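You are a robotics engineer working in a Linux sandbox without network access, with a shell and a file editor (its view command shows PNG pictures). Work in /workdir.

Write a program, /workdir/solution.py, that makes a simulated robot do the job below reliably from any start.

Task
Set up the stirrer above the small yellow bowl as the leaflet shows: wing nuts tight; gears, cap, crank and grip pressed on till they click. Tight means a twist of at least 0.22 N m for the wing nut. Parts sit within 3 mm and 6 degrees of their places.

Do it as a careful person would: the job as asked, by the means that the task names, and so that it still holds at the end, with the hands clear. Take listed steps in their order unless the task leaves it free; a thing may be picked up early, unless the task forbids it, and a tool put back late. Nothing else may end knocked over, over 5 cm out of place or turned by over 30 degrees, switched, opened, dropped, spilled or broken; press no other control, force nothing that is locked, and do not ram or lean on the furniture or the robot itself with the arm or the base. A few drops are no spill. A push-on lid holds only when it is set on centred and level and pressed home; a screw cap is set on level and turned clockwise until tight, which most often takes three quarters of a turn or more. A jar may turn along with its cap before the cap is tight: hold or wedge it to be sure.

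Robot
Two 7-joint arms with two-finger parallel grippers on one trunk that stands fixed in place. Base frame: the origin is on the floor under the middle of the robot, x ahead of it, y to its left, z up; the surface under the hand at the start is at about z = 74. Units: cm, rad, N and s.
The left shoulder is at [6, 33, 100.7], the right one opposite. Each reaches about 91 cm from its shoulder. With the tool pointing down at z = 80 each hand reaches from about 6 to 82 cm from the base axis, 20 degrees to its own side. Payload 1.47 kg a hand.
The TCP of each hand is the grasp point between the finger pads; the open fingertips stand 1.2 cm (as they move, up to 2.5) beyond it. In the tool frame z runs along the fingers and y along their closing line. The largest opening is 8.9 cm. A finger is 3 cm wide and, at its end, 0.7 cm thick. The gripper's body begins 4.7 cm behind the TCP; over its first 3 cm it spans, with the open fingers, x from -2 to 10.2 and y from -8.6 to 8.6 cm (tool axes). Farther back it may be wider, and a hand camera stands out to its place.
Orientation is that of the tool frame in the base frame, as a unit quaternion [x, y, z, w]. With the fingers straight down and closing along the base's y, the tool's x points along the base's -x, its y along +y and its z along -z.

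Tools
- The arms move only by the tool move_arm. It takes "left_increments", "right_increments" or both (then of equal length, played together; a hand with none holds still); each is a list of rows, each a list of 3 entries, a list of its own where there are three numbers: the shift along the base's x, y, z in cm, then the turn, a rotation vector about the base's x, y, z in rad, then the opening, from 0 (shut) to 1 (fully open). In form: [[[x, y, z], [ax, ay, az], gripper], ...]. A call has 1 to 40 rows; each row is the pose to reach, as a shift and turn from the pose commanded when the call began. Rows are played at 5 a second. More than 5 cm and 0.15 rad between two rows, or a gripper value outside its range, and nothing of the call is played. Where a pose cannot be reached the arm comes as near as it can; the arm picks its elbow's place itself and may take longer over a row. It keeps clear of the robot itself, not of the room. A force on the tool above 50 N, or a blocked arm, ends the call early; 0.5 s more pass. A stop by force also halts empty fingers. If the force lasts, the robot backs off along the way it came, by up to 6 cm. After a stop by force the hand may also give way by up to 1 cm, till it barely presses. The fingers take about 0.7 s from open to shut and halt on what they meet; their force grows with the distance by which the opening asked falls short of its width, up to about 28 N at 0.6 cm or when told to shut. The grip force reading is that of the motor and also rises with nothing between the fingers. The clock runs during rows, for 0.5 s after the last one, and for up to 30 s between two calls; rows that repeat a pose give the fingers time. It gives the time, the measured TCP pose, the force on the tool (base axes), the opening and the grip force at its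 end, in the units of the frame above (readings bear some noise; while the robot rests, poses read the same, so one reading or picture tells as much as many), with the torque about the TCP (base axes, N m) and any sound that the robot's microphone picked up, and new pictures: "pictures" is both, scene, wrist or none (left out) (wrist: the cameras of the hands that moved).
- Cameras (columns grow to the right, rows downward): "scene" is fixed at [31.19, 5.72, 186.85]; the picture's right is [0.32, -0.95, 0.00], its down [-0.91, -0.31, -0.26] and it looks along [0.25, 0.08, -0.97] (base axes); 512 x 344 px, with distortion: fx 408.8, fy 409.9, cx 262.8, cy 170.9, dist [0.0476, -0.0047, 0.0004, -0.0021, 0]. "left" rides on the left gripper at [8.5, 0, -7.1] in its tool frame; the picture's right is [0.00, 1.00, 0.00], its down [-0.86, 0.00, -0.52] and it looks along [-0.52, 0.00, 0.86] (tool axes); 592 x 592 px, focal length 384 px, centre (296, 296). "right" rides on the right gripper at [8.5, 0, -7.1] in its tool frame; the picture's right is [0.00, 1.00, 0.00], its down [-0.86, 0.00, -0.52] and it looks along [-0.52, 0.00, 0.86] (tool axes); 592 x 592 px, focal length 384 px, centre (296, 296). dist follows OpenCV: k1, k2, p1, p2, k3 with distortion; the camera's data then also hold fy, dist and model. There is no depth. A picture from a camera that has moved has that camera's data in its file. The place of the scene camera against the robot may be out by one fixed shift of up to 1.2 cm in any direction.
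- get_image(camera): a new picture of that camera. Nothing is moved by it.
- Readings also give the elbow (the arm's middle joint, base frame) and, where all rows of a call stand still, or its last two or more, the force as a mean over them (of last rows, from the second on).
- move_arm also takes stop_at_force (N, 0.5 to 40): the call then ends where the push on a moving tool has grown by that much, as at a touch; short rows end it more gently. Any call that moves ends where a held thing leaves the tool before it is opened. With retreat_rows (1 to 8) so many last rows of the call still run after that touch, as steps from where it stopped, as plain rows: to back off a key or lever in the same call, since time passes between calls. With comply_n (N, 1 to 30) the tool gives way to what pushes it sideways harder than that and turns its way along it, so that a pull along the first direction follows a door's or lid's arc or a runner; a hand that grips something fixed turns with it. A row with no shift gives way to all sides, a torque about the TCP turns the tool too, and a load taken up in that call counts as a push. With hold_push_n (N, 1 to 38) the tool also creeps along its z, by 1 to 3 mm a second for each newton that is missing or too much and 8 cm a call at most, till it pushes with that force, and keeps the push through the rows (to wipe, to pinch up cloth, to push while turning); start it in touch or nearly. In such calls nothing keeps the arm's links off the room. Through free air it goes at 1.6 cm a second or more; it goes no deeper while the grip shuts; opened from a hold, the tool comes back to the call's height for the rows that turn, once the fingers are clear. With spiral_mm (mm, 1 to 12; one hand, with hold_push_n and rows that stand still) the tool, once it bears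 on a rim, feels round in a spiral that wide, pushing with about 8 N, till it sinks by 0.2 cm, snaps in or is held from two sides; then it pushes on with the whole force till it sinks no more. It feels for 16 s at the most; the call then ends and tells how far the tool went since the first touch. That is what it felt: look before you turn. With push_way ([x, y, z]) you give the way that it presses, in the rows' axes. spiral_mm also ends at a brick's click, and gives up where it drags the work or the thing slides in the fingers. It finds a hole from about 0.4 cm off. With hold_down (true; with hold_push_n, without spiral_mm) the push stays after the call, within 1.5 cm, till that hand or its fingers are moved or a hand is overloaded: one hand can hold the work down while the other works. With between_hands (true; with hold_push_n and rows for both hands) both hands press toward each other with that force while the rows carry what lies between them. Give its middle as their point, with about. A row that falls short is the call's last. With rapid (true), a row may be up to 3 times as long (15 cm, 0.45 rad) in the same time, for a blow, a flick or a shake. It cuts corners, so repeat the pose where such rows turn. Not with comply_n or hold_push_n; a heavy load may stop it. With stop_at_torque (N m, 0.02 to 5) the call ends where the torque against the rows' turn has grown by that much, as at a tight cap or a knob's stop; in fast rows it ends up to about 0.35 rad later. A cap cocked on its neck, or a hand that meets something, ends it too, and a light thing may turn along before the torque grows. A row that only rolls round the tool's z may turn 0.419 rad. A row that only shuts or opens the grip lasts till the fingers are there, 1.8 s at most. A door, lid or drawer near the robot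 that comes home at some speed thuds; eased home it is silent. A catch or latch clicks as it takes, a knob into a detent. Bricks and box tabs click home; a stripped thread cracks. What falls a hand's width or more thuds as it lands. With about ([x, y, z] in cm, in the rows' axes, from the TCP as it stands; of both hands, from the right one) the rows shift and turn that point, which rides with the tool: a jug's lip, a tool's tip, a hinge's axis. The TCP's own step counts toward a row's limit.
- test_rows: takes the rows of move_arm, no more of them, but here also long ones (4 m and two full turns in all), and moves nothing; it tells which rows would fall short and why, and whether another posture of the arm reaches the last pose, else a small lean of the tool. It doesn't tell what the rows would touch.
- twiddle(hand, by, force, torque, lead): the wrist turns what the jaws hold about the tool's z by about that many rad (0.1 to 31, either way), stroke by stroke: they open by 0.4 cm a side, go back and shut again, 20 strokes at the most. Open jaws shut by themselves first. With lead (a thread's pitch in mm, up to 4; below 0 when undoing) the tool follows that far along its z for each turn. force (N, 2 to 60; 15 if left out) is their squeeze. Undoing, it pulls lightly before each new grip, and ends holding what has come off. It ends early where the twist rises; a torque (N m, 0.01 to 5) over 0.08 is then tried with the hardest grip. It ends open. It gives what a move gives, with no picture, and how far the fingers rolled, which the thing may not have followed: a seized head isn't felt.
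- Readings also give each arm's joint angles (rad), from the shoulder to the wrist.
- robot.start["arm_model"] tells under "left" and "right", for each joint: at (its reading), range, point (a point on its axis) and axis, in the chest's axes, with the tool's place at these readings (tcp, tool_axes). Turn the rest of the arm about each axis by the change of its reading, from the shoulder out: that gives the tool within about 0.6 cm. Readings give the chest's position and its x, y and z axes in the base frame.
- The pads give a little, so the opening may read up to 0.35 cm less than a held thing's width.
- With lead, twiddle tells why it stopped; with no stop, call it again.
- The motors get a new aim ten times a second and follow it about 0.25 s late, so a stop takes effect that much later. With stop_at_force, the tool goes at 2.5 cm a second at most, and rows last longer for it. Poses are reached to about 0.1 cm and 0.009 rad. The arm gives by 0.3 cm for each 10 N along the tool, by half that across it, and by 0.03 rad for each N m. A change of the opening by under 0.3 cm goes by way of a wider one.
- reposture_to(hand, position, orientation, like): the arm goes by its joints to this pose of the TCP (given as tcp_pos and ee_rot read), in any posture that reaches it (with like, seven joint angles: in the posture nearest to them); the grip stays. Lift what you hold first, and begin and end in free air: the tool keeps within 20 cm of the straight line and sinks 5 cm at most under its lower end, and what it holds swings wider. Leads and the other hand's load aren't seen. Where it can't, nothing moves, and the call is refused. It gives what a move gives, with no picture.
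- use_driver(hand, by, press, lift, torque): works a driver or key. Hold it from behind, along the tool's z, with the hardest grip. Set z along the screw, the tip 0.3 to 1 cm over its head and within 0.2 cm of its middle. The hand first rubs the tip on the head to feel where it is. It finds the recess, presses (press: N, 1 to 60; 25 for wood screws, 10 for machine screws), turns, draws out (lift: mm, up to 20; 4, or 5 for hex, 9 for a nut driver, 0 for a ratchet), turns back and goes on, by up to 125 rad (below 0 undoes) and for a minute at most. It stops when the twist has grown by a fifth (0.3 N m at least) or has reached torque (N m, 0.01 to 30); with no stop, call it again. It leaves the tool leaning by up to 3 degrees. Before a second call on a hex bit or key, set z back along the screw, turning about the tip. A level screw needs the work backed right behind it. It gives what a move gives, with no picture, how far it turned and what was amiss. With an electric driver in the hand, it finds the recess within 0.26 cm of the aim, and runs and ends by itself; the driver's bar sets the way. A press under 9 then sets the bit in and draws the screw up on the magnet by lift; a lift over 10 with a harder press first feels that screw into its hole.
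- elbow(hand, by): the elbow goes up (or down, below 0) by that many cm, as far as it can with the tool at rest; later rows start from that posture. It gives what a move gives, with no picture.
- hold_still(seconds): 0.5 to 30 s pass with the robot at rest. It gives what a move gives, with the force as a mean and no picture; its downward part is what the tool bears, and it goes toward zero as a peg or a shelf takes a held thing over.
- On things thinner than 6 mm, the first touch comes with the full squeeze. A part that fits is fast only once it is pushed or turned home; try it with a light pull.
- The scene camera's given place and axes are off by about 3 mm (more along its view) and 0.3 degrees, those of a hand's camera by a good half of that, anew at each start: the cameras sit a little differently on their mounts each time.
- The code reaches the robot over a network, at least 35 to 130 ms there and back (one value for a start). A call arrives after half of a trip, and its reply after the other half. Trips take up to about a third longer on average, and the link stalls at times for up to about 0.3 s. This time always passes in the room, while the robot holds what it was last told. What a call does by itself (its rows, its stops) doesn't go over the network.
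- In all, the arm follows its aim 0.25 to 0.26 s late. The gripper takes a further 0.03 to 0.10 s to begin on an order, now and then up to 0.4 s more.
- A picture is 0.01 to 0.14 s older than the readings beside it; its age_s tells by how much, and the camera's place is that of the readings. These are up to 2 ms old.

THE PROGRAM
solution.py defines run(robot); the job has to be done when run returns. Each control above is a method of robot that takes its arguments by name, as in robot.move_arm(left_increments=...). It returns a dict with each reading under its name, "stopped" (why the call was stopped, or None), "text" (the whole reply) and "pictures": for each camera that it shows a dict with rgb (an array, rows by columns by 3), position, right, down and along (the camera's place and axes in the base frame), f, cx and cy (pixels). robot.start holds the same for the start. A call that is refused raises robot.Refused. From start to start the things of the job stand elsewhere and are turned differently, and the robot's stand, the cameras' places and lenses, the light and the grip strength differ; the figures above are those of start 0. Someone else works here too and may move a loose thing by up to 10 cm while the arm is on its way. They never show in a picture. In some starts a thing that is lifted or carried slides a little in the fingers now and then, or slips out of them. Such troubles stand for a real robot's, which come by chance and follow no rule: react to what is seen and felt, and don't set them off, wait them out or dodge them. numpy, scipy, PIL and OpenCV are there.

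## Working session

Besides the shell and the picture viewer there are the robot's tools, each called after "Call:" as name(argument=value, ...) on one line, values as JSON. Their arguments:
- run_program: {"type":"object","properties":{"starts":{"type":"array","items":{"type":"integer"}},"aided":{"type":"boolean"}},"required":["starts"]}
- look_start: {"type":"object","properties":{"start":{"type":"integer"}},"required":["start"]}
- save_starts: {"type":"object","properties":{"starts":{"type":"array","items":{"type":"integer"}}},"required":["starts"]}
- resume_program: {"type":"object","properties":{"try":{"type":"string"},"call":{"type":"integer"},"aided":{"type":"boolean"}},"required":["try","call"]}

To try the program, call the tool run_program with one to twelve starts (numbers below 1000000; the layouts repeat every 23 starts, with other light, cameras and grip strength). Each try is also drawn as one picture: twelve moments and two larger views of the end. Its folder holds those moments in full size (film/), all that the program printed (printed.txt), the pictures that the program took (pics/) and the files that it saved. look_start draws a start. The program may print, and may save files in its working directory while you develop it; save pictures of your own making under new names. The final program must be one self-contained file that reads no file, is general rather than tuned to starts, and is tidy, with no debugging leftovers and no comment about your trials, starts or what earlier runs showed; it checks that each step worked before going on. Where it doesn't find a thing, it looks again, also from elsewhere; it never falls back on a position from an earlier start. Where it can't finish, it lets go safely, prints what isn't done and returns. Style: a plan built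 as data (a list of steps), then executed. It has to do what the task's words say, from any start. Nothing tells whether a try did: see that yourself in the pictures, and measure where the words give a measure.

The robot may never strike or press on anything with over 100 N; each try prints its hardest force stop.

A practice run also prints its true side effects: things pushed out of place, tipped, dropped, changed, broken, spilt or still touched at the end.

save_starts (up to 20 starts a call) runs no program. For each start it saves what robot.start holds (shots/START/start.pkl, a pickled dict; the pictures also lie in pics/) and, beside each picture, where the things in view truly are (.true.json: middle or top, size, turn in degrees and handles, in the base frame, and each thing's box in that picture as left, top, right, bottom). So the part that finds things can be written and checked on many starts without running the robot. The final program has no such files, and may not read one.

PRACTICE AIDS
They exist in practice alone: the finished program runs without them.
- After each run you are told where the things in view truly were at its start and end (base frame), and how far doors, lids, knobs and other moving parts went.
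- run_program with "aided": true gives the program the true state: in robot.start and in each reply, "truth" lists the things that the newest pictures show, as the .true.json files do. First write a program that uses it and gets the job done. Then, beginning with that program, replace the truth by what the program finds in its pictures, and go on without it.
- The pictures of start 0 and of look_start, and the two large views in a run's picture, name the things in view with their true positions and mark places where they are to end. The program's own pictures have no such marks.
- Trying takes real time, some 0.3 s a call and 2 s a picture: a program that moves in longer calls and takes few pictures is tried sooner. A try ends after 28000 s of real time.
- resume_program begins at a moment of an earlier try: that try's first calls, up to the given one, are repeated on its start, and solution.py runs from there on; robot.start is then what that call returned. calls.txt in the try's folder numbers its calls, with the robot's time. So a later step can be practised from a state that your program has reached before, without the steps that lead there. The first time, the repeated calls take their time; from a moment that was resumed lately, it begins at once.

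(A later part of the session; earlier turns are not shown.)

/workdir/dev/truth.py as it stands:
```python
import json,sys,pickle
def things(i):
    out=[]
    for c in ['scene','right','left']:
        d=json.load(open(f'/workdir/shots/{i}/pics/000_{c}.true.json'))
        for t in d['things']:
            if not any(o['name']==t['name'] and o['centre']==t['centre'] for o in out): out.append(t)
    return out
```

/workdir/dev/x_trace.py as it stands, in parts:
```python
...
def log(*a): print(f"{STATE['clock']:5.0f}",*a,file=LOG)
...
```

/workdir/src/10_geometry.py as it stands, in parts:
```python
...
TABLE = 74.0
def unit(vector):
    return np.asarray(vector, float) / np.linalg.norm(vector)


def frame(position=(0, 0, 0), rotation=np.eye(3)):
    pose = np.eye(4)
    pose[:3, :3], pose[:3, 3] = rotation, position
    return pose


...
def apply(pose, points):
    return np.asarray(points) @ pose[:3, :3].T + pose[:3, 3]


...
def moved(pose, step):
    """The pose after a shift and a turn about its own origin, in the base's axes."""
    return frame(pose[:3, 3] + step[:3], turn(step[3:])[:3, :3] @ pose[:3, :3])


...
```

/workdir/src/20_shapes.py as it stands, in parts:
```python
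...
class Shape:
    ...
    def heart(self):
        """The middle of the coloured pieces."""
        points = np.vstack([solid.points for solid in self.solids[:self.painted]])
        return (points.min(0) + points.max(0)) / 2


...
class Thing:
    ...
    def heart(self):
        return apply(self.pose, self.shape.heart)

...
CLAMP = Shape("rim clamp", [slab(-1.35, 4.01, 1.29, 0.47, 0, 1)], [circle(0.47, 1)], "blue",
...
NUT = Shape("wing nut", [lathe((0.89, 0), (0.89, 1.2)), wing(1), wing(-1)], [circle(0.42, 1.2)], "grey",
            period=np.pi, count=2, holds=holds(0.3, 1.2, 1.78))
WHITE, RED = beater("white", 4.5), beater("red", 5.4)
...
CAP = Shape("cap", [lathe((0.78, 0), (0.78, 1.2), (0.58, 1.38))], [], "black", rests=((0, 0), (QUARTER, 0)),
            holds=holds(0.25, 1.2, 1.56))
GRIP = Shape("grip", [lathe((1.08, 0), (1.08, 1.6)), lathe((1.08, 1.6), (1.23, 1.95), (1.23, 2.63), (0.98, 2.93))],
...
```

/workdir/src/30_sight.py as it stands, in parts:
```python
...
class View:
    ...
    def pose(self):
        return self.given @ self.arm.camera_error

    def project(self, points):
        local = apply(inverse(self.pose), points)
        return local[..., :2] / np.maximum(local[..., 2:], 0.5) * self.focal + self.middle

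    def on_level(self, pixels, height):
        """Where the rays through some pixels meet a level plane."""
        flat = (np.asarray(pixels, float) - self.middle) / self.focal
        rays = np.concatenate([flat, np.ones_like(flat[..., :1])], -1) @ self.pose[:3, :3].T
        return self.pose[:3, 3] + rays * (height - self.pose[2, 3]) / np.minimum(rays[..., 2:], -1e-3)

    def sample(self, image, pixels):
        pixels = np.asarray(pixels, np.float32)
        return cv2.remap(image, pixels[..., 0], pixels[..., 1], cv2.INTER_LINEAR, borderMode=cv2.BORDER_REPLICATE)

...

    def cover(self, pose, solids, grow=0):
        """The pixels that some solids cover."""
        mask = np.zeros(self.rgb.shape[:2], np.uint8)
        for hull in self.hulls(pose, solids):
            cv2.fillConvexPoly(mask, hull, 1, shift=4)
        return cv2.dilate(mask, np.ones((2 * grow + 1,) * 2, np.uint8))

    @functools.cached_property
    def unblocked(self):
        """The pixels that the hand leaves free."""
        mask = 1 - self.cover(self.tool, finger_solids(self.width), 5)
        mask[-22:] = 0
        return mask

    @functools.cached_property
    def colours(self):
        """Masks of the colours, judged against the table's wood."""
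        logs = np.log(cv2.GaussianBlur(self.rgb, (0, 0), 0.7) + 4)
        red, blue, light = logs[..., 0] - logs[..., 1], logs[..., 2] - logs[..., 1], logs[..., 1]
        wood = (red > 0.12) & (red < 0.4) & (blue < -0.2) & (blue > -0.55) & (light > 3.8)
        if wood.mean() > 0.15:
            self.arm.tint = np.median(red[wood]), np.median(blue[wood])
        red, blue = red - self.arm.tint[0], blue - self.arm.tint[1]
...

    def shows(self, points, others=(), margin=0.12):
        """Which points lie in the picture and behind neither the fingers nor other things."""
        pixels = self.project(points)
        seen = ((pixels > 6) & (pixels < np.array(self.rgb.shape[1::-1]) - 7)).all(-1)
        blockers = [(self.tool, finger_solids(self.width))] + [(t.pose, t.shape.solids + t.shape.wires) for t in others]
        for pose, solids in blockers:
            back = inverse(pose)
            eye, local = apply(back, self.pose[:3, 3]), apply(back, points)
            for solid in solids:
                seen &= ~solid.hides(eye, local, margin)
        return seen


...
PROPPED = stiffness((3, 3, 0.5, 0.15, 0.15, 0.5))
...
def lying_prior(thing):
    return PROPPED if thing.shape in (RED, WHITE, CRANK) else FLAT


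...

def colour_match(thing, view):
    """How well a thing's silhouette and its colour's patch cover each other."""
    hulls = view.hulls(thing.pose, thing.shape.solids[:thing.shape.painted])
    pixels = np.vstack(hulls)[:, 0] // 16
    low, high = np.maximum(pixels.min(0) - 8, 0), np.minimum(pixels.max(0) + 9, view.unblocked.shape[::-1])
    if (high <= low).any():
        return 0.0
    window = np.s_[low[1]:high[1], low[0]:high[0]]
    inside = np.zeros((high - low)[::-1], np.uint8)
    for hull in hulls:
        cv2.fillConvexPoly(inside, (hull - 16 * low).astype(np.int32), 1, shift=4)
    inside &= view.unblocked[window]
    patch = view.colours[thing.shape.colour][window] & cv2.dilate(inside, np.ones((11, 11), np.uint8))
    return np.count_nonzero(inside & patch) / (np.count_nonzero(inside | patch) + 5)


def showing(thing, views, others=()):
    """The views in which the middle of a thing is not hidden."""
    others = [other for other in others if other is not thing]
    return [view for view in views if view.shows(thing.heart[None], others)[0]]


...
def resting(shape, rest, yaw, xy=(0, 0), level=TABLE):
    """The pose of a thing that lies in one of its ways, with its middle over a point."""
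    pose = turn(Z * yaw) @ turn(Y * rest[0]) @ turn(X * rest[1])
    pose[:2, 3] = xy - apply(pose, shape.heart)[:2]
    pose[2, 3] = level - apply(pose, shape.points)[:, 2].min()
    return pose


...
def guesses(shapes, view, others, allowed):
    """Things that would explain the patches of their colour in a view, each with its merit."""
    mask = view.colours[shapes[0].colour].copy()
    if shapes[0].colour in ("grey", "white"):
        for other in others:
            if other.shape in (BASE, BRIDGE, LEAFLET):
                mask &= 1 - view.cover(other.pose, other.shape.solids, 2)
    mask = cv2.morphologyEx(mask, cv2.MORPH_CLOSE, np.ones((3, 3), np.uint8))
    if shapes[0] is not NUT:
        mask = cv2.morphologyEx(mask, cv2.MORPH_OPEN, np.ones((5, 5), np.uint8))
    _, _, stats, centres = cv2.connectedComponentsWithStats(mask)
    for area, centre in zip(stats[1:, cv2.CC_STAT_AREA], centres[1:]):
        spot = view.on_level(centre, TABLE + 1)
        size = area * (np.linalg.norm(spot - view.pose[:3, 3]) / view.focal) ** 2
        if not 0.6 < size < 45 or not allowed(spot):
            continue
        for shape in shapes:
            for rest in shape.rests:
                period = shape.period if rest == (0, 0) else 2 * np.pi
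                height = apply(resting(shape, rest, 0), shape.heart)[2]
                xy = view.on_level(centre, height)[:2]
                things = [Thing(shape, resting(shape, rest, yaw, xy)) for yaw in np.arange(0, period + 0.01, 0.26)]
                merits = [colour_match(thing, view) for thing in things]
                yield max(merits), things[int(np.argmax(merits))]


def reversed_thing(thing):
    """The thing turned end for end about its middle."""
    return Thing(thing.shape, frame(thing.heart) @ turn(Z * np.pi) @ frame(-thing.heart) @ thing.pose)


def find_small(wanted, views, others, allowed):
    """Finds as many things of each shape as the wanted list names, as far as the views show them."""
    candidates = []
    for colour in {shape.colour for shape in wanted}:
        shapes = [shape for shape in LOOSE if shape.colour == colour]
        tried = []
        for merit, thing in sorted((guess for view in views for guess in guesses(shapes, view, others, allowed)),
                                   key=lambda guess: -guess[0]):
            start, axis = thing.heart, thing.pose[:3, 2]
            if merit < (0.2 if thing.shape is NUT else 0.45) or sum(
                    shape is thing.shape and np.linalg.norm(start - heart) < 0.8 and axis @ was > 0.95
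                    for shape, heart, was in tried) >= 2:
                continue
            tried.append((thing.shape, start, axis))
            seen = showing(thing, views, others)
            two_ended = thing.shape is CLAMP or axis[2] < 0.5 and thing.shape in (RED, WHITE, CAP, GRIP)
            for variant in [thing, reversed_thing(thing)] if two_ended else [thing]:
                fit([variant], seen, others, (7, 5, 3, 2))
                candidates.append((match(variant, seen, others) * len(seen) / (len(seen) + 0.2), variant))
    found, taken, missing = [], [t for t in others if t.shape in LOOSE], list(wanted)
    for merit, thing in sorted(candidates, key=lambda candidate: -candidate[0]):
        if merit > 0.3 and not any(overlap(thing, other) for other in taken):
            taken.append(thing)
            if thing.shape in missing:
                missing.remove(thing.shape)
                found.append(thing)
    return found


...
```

View /workdir/pics/a.png

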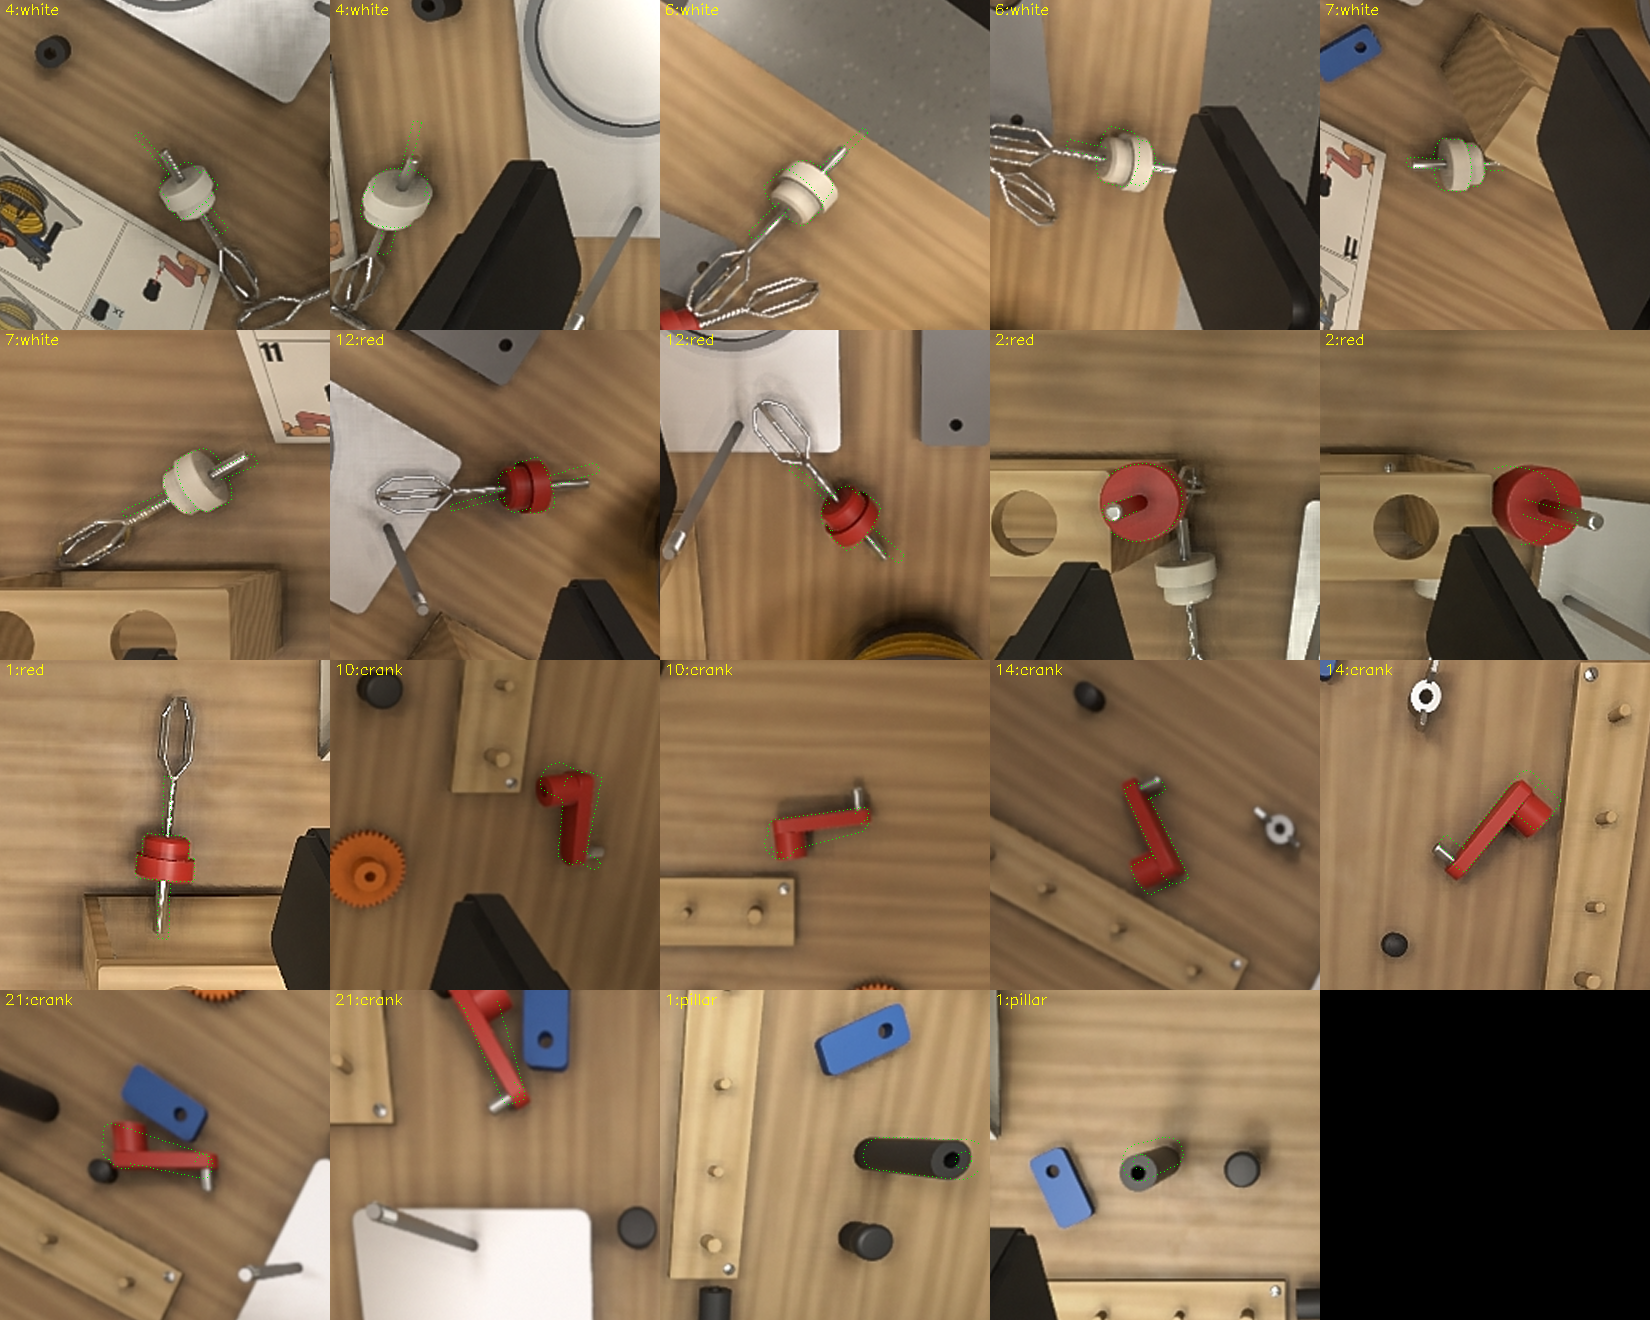

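```bash
cd /workdir; python - <<'E'
p='src/30_sight.py'; s=open(p).read()
s=s.replace('''    def shows(self, points''','''    @functools.cached_property
    def glitter(self):
        """How strong the fine contrast is, as on thin bright metal, from 0 to 1."""
        light = np.log(self.rgb.mean(-1) + 20)
        detail = np.abs(cv2.GaussianBlur(light, (0, 0), 0.8) - cv2.medianBlur(cv2.medianBlur(light, 5), 5))
        return np.clip(cv2.GaussianBlur(detail, (0, 0), 2) / 0.08, 0, 1) * self.unblocked

    def shows(self, points''')
old=s[s.index('def colour_match'):s.index('def showing')]
s=s.replace(old,'''def silhouette(thing, view):
    """A window of the picture round a thing's coloured pieces, and the pixels in it that they cover."""
    hulls = view.hulls(thing.pose, thing.shape.solids[:thing.shape.painted])
    pixels, size = np.vstack(hulls)[:, 0] // 16, np.array(view.unblocked.shape[::-1])
    low = np.clip(pixels.min(0) - 8, 0, size - 1)
    high = np.clip(pixels.max(0) + 9, low + 1, size)
    window = np.s_[low[1]:high[1], low[0]:high[0]]
    inside = np.zeros((high - low)[::-1], np.uint8)
    for hull in hulls:
        cv2.fillConvexPoly(inside, (hull - 16 * low).astype(np.int32), 1, shift=4)
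    return window, inside & view.unblocked[window]


def colour_match(thing, view):
    """How well a thing's silhouette and its colour's patch cover each other."""
    window, inside = silhouette(thing, view)
    patch = view.colours[thing.shape.colour][window] & cv2.dilate(inside, np.ones((11, 11), np.uint8))
    return np.count_nonzero(inside & patch) / (np.count_nonzero(inside | patch) + 5)


def likeness(thing, view):
    """A coarse match: the colour, and for a beater the glitter of its wires."""
    merit = colour_match(thing, view)
    if thing.shape.colour and thing.shape.wires:
        line = np.outer(np.r_[-10.5:-2:0.4, 2:4.5:0.4], Z)
        merit *= 0.5 + 0.6 * view.sample(view.glitter, view.project(apply(thing.pose, line))[None]).mean()
    return merit


def settle(thing, views):
    """Shifts and tips a thing that may lie propped up for as long as its coarse match grows."""
    best = sum(likeness(thing, view) for view in views)
    across = np.cross(Z, thing.pose[:3, 2] + 0.1 * thing.pose[:3, 0])
    ways = np.vstack([np.eye(6)[:3], np.r_[0, 0, 0, 0.15 * Z], np.r_[0, 0, 0, 0.15 * unit(across)]])
    for size in (0.6, 0.6, 0.3, 0.3, 0.15):
        for way, sign in itertools.product(ways if len(views) > 1 else ways[[0, 1, 3]], (1, -1)):
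            trial = Thing(thing.shape, moved(thing.pose, sign * size * way))
            merit = sum(likeness(trial, view) for view in views)
            if merit > best + 0.002 and apply(trial.pose, thing.shape.points)[:, 2].min() > TABLE - 0.3:
                best, thing.pose = merit, trial.pose


''')
old=s[s.index('        for shape in shapes:\n            for rest in shape.rests:'):s.index('def reversed_thing')]
s=s.replace(old,'''        for shape in shapes:
            for rest in shape.rests:
                period = shape.period if rest == (0, 0) else 2 * np.pi
                yaws = np.arange(0, period + 0.01, 0.09 if shape.wires else 0.26)
                things = [centred(Thing(shape, resting(shape, rest, yaw)), view, centre) for yaw in yaws]
                merits = [likeness(thing, view) for thing in things]
                yield max(merits), things[int(np.argmax(merits))]


def centred(thing, view, pixel):
    """Shifts a thing on its level till the middle of its silhouette falls on a pixel."""
    height = thing.heart[2]
    spot = view.on_level(pixel, height)
    thing.pose = frame(spot - thing.heart) @ thing.pose
    (rows, columns), inside = silhouette(thing, view)
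    if inside.any():
        middle = np.mean(np.nonzero(inside), axis=1)[::-1] + (columns.start, rows.start)
        thing.pose = frame(spot - view.on_level(middle, height)) @ thing.pose
    return thing


''')
s=s.replace("merit < (0.2 if thing.shape is NUT else 0.45)","merit < (0.2 if thing.shape is NUT else 0.4)")
s=s.replace('''            two_ended = thing.shape is CLAMP or axis[2] < 0.5 and thing.shape in (RED, WHITE, CAP, GRIP)
''','''            if lying_prior(thing) is PROPPED:
                settle(thing, seen)
            two_ended = thing.shape is CLAMP or axis[2] < 0.5 and thing.shape in (CAP, GRIP)
''')
open(p,'w').write(s)
E
export OMP_NUM_THREADS=1 OPENBLAS_NUM_THREADS=1; python dev/t_det.py 0 1 2 3 4 5 6 7 > /tmp/a.txt 2>&1 & python dev/t_det.py 9 10 11 12 13 14 17 21 > /tmp/b.txt 2>&1; wait; cat /tmp/a.txt /tmp/b.txt | sed -E 's/leaf.* m / /; s/ (ba|le|bo|br|ra|pe|sp|ri|ge|ca|gr)[0-9]+//g; s/ err.*//'
```

```text
0 15s n=20  pi79 pi81 cr80 re65 wh65 wi63 wi57
1 15s n=21  pi87L cr82 pi85 wh60 re65 wi61 wi62 !red beater[-0.32 -0.07 -0.39]
2 19s n=21  pi85 cr81 pi82 re66 wh68 wi70 wi65 !red beater[ 0.31 -0.26 -0.02] !white beater[ 0.28 -0.04 -0.02]
3 17s n=21  cr81 pi86 pi87 wh67 re64 wi66 wi65 !red beater[ 0.12 -0.24 -0.04]
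4 16s n=21  cr79 pi74 pi75 wh71 re63 wi62 wi60 !red beater[-0.17  0.11 -0.35]
5 20s n=21  pi80 cr81L pi78 wh71 re60 wi59 wi59
6 18s n=21  pi78 cr76 pi78 re61 wh60 wi58 wi57 !white beater[-0.15  0.03 -0.24]
7 23s n=21  pi83 pi84 cr80 wh66 wi61 wi60 re65
9 16s n=21  pi86 cr82 pi85 wh67 wi65 re64 wi61
10 16s n=21  pi78 cr76L pi78 wh69 re60 wi63 wi55
11 19s n=21  pi86 pi86 cr73 wi66 wi65 re62 wh62
12 19s n=20  cr80 pi85 pi82 wh67 re59 wi64 !red beater[-0.01  0.17 -0.24] !wing nut[14.63 26.87 -0.  ]
13 17s n=21  cr84 pi82 pi86 wi63 re62 wh58 wi68
14 19s n=21  cr78L pi76 pi77 wh58 wi61 re54 wi50 !red beater[-0.24 -0.18  0.37] !rim clamp[-0.24  0.1  -0.  ] !white beater[-0.15  0.32  0.33]
17 19s n=21  pi87L cr81 pi84 wi66 re58 wh63 wi54 !white beater[ 0.34  0.18 -0.14]
21 20s n=21  pi86 pi85 cr82L wh65 wi65 wi63 re57 !white beater[ 0.06  0.21 -0.36]
```

```bash
cd /workdir; ls; wc -l src/*.py dev/*.py; cat src/00_head.py src/10_geometry.py src/20_shapes.py
```

```text
dev
pics
runs
shots
solution.py
src
start0
    12 src/00_head.py
   125 src/10_geometry.py
   155 src/20_shapes.py
   394 src/30_sight.py
   127 src/40_arm.py
   173 src/50_room.py
   148 src/60_grasps.py
   218 src/70_work.py
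    21 src/80_plan.py
    77 dev/base.py
    21 dev/camtools.py
    24 dev/col.py
    42 dev/kin.py
    23 dev/lib0.py
    31 dev/lib1.py
    15 dev/m1.py
    31 dev/m1b.py
    21 dev/m2.py
    24 dev/m3.py
    19 dev/m4.py
    41 dev/m5.py
    10 dev/m6.py
    16 dev/m7.py
    14 dev/ortho.py
    12 dev/show.py
    14 dev/t_bias.py
    34 dev/t_det.py
    35 dev/t_plan.py
     8 dev/truth.py
     3 dev/v1.py
    12 dev/v2.py
     8 dev/v3.py
    14 dev/v4.py
    10 dev/x_1.py
    26 dev/x_survey.py
    31 dev/x_trace.py
  1989 total
"""Sets up the bowl stirrer as its leaflet shows."""

import functools
import itertools
import math
from dataclasses import dataclass, field

import cv2
import numpy as np
from scipy.spatial import ConvexHull, cKDTree
from scipy.spatial.transform import Rotation

# ---------------------------------------------------------------- geometry

X, Y, Z = np.eye(3)
TABLE = 74.0


def unit(vector):
    return np.asarray(vector, float) / np.linalg.norm(vector)


def frame(position=(0, 0, 0), rotation=np.eye(3)):
    pose = np.eye(4)
    pose[:3, :3], pose[:3, 3] = rotation, position
    return pose


def shift(x=0.0, y=0.0, z=0.0):
    return frame((x, y, z))


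def turn(vector):
    return frame(rotation=Rotation.from_rotvec(vector).as_matrix())


def inverse(pose):
    return frame(-pose[:3, :3].T @ pose[:3, 3], pose[:3, :3].T)


def apply(pose, points):
    return np.asarray(points) @ pose[:3, :3].T + pose[:3, 3]


def rotation_vector(pose):
    return Rotation.from_matrix(pose[:3, :3]).as_rotvec()


def difference(new, old):
    """Shift and turn, in the base's axes, that lead from one pose to another."""
    return np.r_[new[:3, 3] - old[:3, 3], rotation_vector(new[:3, :3] @ old[:3, :3].T)]


def moved(pose, step):
    """The pose after a shift and a turn about its own origin, in the base's axes."""
    return frame(pose[:3, 3] + step[:3], turn(step[3:])[:3, :3] @ pose[:3, :3])


def yaw_of(pose):
    return math.atan2(pose[1, 0], pose[0, 0])


def wrap(angle, period=2 * np.pi):
    return (angle + period / 2) % period - period / 2


def circle(radius, z, x=0.0, y=0.0):
    angles = np.linspace(0, 2 * np.pi, 24 if radius < 2 else 60, endpoint=False)
    radius *= 1 + angles[1] ** 2 / 12
    return np.c_[x + radius * np.cos(angles), y + radius * np.sin(angles), np.full_like(angles, z)]


def rounded(x0, x1, half, corner, z):
    """Outline of a rectangle with round corners."""
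    angles = np.linspace(0, np.pi / 2, 4)
    centres = [(x1 - corner, half - corner), (x0 + corner, half - corner),
               (x0 + corner, corner - half), (x1 - corner, corner - half)]
    return np.array([(x + corner * np.cos(a + k * np.pi / 2), y + corner * np.sin(a + k * np.pi / 2), z)
                     for k, (x, y) in enumerate(centres) for a in angles])


def corners(xs, ys, zs):
    return np.array(list(itertools.product(xs, ys, zs)), float)


class Solid:
    """The convex hull of some points."""

    def __init__(self, *groups):
        points = np.vstack(groups)
        hull = ConvexHull(points)
        self.points = points[hull.vertices]
        self.faces = points[hull.simplices]
        self.planes = np.unique(hull.equations.round(5), axis=0)
        self.centre = (points.min(0) + points.max(0)) / 2
        self.radius = np.linalg.norm(points - self.centre, axis=1).max()

    def distance(self, points):
        return (points @ self.planes[:, :3].T + self.planes[:, 3]).max(-1)

    def hides(self, eye, points, margin):
        """Which of the points cannot be seen from the eye."""
        rays = points - eye
        nearest = np.clip(rays @ (self.centre - eye) / (rays ** 2).sum(1), 0, 1)[:, None] * rays + eye
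        hidden = np.linalg.norm(nearest - self.centre, axis=1) < self.radius + margin
        if hidden.any():
            outside = self.planes[:, :3] @ eye + self.planes[:, 3] - margin
            rate = rays[hidden] @ self.planes[:, :3].T + 1e-9
            when = -outside / rate
            enter = np.where(rate < 0, when, 0).max(1)
            hidden[hidden] = enter < np.minimum(np.where(rate > 0, when, 1).min(1), 1)
        return hidden

    def surface(self, spacing):
        """Points spread over the surface."""
        points = []
        for a, b, c in self.faces:
            n = int(max(np.linalg.norm([b - a, c - a, c - b], axis=1)) / spacing) + 1
            i, j = np.nonzero(np.add.outer(np.arange(n + 1), np.arange(n + 1)) <= n)
            points.append(a + np.outer(i / n, b - a) + np.outer(j / n, c - a))
        points = np.vstack(points)
        return points[np.unique((points / spacing).round(), axis=0, return_index=True)[1]]


def lathe(*profile, x=0.0):
    """A solid of revolution from pairs of radius and height."""
    return Solid(*[circle(radius, z, x) for radius, z in profile])


def slab(x0, x1, half, corner, z0, z1):
    return Solid(rounded(x0, x1, half, corner, z0), rounded(x0, x1, half, corner, z1))


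def box(xs, ys, zs):
    return Solid(corners(xs, ys, zs))


# ---------------------------------------------------------------- the things

@dataclass(eq=False)
class Hold:
    """A line on a thing along which the pads can close on it: z runs up the line and y across it."""

    pose: np.ndarray
    length: float
    width: float


def holds(low, high, width, x=0.0, turns=(0,)):
    return [Hold(shift(x, 0, low) @ turn(Z * angle), high - low, width) for angle in turns]


@dataclass(eq=False)
class Shape:
    """A kind of thing, in its own frame; z is up once it is in its place."""

    name: str
    solids: list                                # convex pieces; the first `painted` bear the colour
    rims: list = field(default_factory=list)    # edges of holes in faces that look along z
    colour: str = ""
    painted: int = 9
    rests: tuple = ((0, 0),)                    # pitch and roll of the ways in which it may lie
    period: float = 0.0                         # the least turn about z that shows; 0 if it is round
    count: int = 1
    wires: list = field(default_factory=list)   # pieces that take up room but are seen through
    holds: list = field(default_factory=list)
    mouth: np.ndarray = None                    # the opening through which its rims are seen, if it is hollow

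    def cloud(self):
        return np.vstack([solid.surface(0.5 if solid.radius < 6 else 0.9) for solid in self.solids + self.wires])

    def points(self):
        return np.vstack([solid.points for solid in self.solids + self.wires])

    def heart(self):
        """The middle of the coloured pieces."""
        points = np.vstack([solid.points for solid in self.solids[:self.painted]])
        return (points.min(0) + points.max(0)) / 2


@dataclass(eq=False)
class Thing:
    shape: Shape
    pose: np.ndarray
    carrier: "Thing" = None                     # what it has been mounted on

    @property
    def heart(self):
        return apply(self.pose, self.shape.heart)

    @property
    def cloud(self):
        return apply(self.pose, self.shape.cloud)


QUARTER = np.pi / 2
PLATE_TOP, ROD_TOP, ROD_SPREAD, BEATER_SPREAD, CRANK_THROW = 1.4, 15.4, 12.8, 2.8, 5.0


def tube(name, length, *lows):
    return Shape(name, [lathe((1.08, 0), (1.08, length))], [circle(0.46, length)], "black",
                 rests=((0, 0), (QUARTER, 0)), count=2, holds=[holds(low, length, 2.16)[0] for low in lows])


def beater(colour, top):
    solids = [lathe((1.98, 0), (1.98, 1.5)), lathe((1.3, -1.5), (1.59, -1.2), (1.59, 0)),
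              lathe((0.39, 1.5), (0.39, top - 0.1), (0.3, top)), lathe((0.25, -5.6), (0.25, -1.5))]
    cage = lathe((0.3, -11.1), (1.3, -10.1), (1.3, -7), (0.25, -5.6))
    return Shape(colour + " beater", solids, [], colour, 2, ((1.48, 0), (0, 0)), wires=[cage],
                 holds=holds(1.75, top, 0.78))


def wing(side):
    points = [(0.7, 0.25), (1.5, 0.3), (2.1, 1.35), (2.05, 2.15), (1.35, 2.2), (0.7, 1.25)]
    return Solid([(side * x, y, z) for x, z in points for y in (-0.16, 0.16)])


BASE = Shape("base", [slab(-14.92, 14.92, 7.43, 0.75, 0, PLATE_TOP)]
             + [lathe((0.39, PLATE_TOP), (0.39, ROD_TOP - 0.12), (0.28, ROD_TOP), x=x) for x in (-ROD_SPREAD, ROD_SPREAD)],
             [circle(6.85, 1.8), circle(5.98, 1.8)], period=np.pi)
RACK = Shape("rack", [box((-8.2, 8.2), (-2.8, 2.8), zs) for zs in ((11.3, 12.5), (0, 0.5))]
             + [box(xs, (-2.8, 2.8), (0.5, 11.3)) for xs in ((-8.2, -7.2), (7.2, 8.2))],
             [circle(1.73, 12.5, x) for x in (-3.7, 3.7)], period=np.pi)
STRIP = Shape("peg strip", [box((-11, 11), (-2.4, 2.4), (0, 0.8))], period=np.pi,
              wires=[box((-9, 9), (-0.5, 0.5), (0.8, 3.0))])
LEAFLET = Shape("leaflet", [box((0, 19), (-21, 21), (0, 0.4)),
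                            Solid(corners((0, 0.5), (-21, 21), (0.5,)), corners((15, 15.5), (-21, 21), (26.6,)))],
                period=2 * np.pi)
BOWL = Shape("bowl", [lathe((9.98, 7.5), (9.98, 8.2))], [circle(8.81, 6.95), circle(6.03, 1.83)],
             wires=[lathe((5.6, 0), (6.2, 1.8), (9.1, 7), (9.1, 7.5))], mouth=circle(8.7, 8.2),
             holds=[Hold(shift(0, 9.45, 7.9) @ turn(-X * 0.3) @ shift(z=-1.6) @ turn(Z * angle), 2.0, 1.3)
                    for angle in (0, np.pi)])
BOWL.cloud = np.vstack([circle(radius, z) for radius, z in (
    (2, 0.3), (4, 0.3), (5.6, 0), (6.1, 1.8), (6.8, 3.1), (7.5, 4.4), (8.2, 5.7), (8.9, 7), (8.9, 8.2), (10, 7.5), (10, 8.2))])
BRIDGE = Shape("bridge", [slab(-14.47, 14.47, 2.58, 0.57, 0, 1.2)],
               [circle(radius, 1.2, side * x) for radius, x in ((1.67, BEATER_SPREAD), (0.48, ROD_SPREAD))
                for side in (1, -1)], period=np.pi,
               holds=[holds(0.2, 1.2, 5.16, x)[0] for x in (0, 5.5, -5.5, 8.5, -8.5)])
PILLAR, SPACER = tube("pillar", 8.15, 6.5, 3.5), tube("spacer", 2.2, 0.35)
CLAMP = Shape("rim clamp", [slab(-1.35, 4.01, 1.29, 0.47, 0, 1)], [circle(0.47, 1)], "blue",
              rests=((0, 0), (0, QUARTER)), period=2 * np.pi, count=2, holds=holds(0.22, 1, 2.58, 0.5, (0, np.pi)))
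NUT = Shape("wing nut", [lathe((0.89, 0), (0.89, 1.2)), wing(1), wing(-1)], [circle(0.42, 1.2)], "grey",
            period=np.pi, count=2, holds=holds(0.3, 1.2, 1.78))
WHITE, RED = beater("white", 4.5), beater("red", 5.4)
GEAR = Shape("gear", [lathe((2.63, 0), (2.63, 0.82)), lathe((1.09, 0.82), (1.09, 2))], [circle(0.42, 2)], "orange",
             count=2, holds=holds(1.0, 2, 2.18))
CAP = Shape("cap", [lathe((0.78, 0), (0.78, 1.2), (0.58, 1.38))], [], "black", rests=((0, 0), (QUARTER, 0)),
            holds=holds(0.25, 1.2, 1.56))
GRIP = Shape("grip", [lathe((1.08, 0), (1.08, 1.6)), lathe((1.08, 1.6), (1.23, 1.95), (1.23, 2.63), (0.98, 2.93))],
             [], "black", rests=((0, 0), (1.5, 0)), holds=holds(0.9, 2.63, 2.46))
CRANK = Shape("crank", [lathe((1.09, 0), (1.09, 1.87)),
                        Solid(*[rounded(x, x + 0.9, half, 0.4, z) for x, half in ((-1.07, 1.03), (4.8, 0.73))
                                for z in (1.87, 2.8)]),
                        lathe((0.39, 2.8), (0.39, 4.15), (0.3, 4.25), x=CRANK_THROW)], [], "red", 2,
              ((0.36, 0.15), (0.36, -0.15), (0, QUARTER), (0, -QUARTER)), 2 * np.pi,
              holds=holds(0.3, 1.87, 2.18, 0, (0, np.pi)))
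LOOSE = (GEAR, CLAMP, CRANK, RED, WHITE, PILLAR, GRIP, SPACER, CAP, NUT)

MOUNT = frame((8.5, 0, -7.12), np.array([[0, -0.856, -0.517], [1, 0, 0], [0, -0.517, 0.856]]))
FULL_WIDTH = 8.88
FINGER_EDGES = np.array([[(1.11, 4.45, 1.09), (-1.09, 4.45, 1.08)], [(-1.51, 4.45, 0.62), (-1.51, 4.45, -2.39)],
                         [(1.59, 5.12, 0.7), (1.59, 5.12, -0.56)], [(1.49, 4.75, 1.04), (1.49, 5.14, 1.04)],
                         [(1.18, 5.52, -0.62), (1.18, 5.53, -2.69)]])


def tip_reach(width):
    """How far the fingertips stand beyond the TCP at an opening."""
    return float(np.interp(width, [0, 2.7, 4.0, 5.3, 7.1, 8.9], [2.48, 2.52, 2.42, 2.26, 1.88, 1.22]))


@functools.lru_cache(maxsize=None)
def finger_solids(width):
    tip, half = tip_reach(width), width / 2
    knuckle = corners((-1.3, 1.3), np.array([-2, 0]) + 5.75 + 0.33 * width, np.array([-1.3, 0.9]) + tip - 7.7)
    pivot = corners((-1.5, 1.5), (half + 0.3, half + 1.75), (tip - 4.9, tip - 3.5))
    parts = [corners((-1.5, 1.5), (half, half + 0.7), (tip - 1.4, tip)),
             corners((-1.5, 1.5), (half, half + 1.35), (tip - 4.2, tip - 1.3)),
             np.vstack([pivot, knuckle]),
             np.vstack([pivot, corners((-1.5, 1.5), (1.0, 2.6), (-6, -4.7))])]
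    return [Solid(points * (1, side, 1)) for points in parts for side in (1, -1)]


HAND_BODY = [Solid(corners((-2.1, 2.1), (-4.6, 4.6), (-4.7,)), corners((-3.1, 3.1), (-5.4, 5.4), (-7,)),
                   corners((-4, 4), (-5.4, 5.4), (-16,))),
             box((-6, -3), (-1.8, 1.8), (-12.8, -8.4)),
             Solid(corners((7.3, 10.6), (-1.6, 1.6), (-9.6, -6.2)), corners((3,), (-1, 1), (-13.2, -11))),
             lathe((4.7, -15), (4.7, -31))]
```

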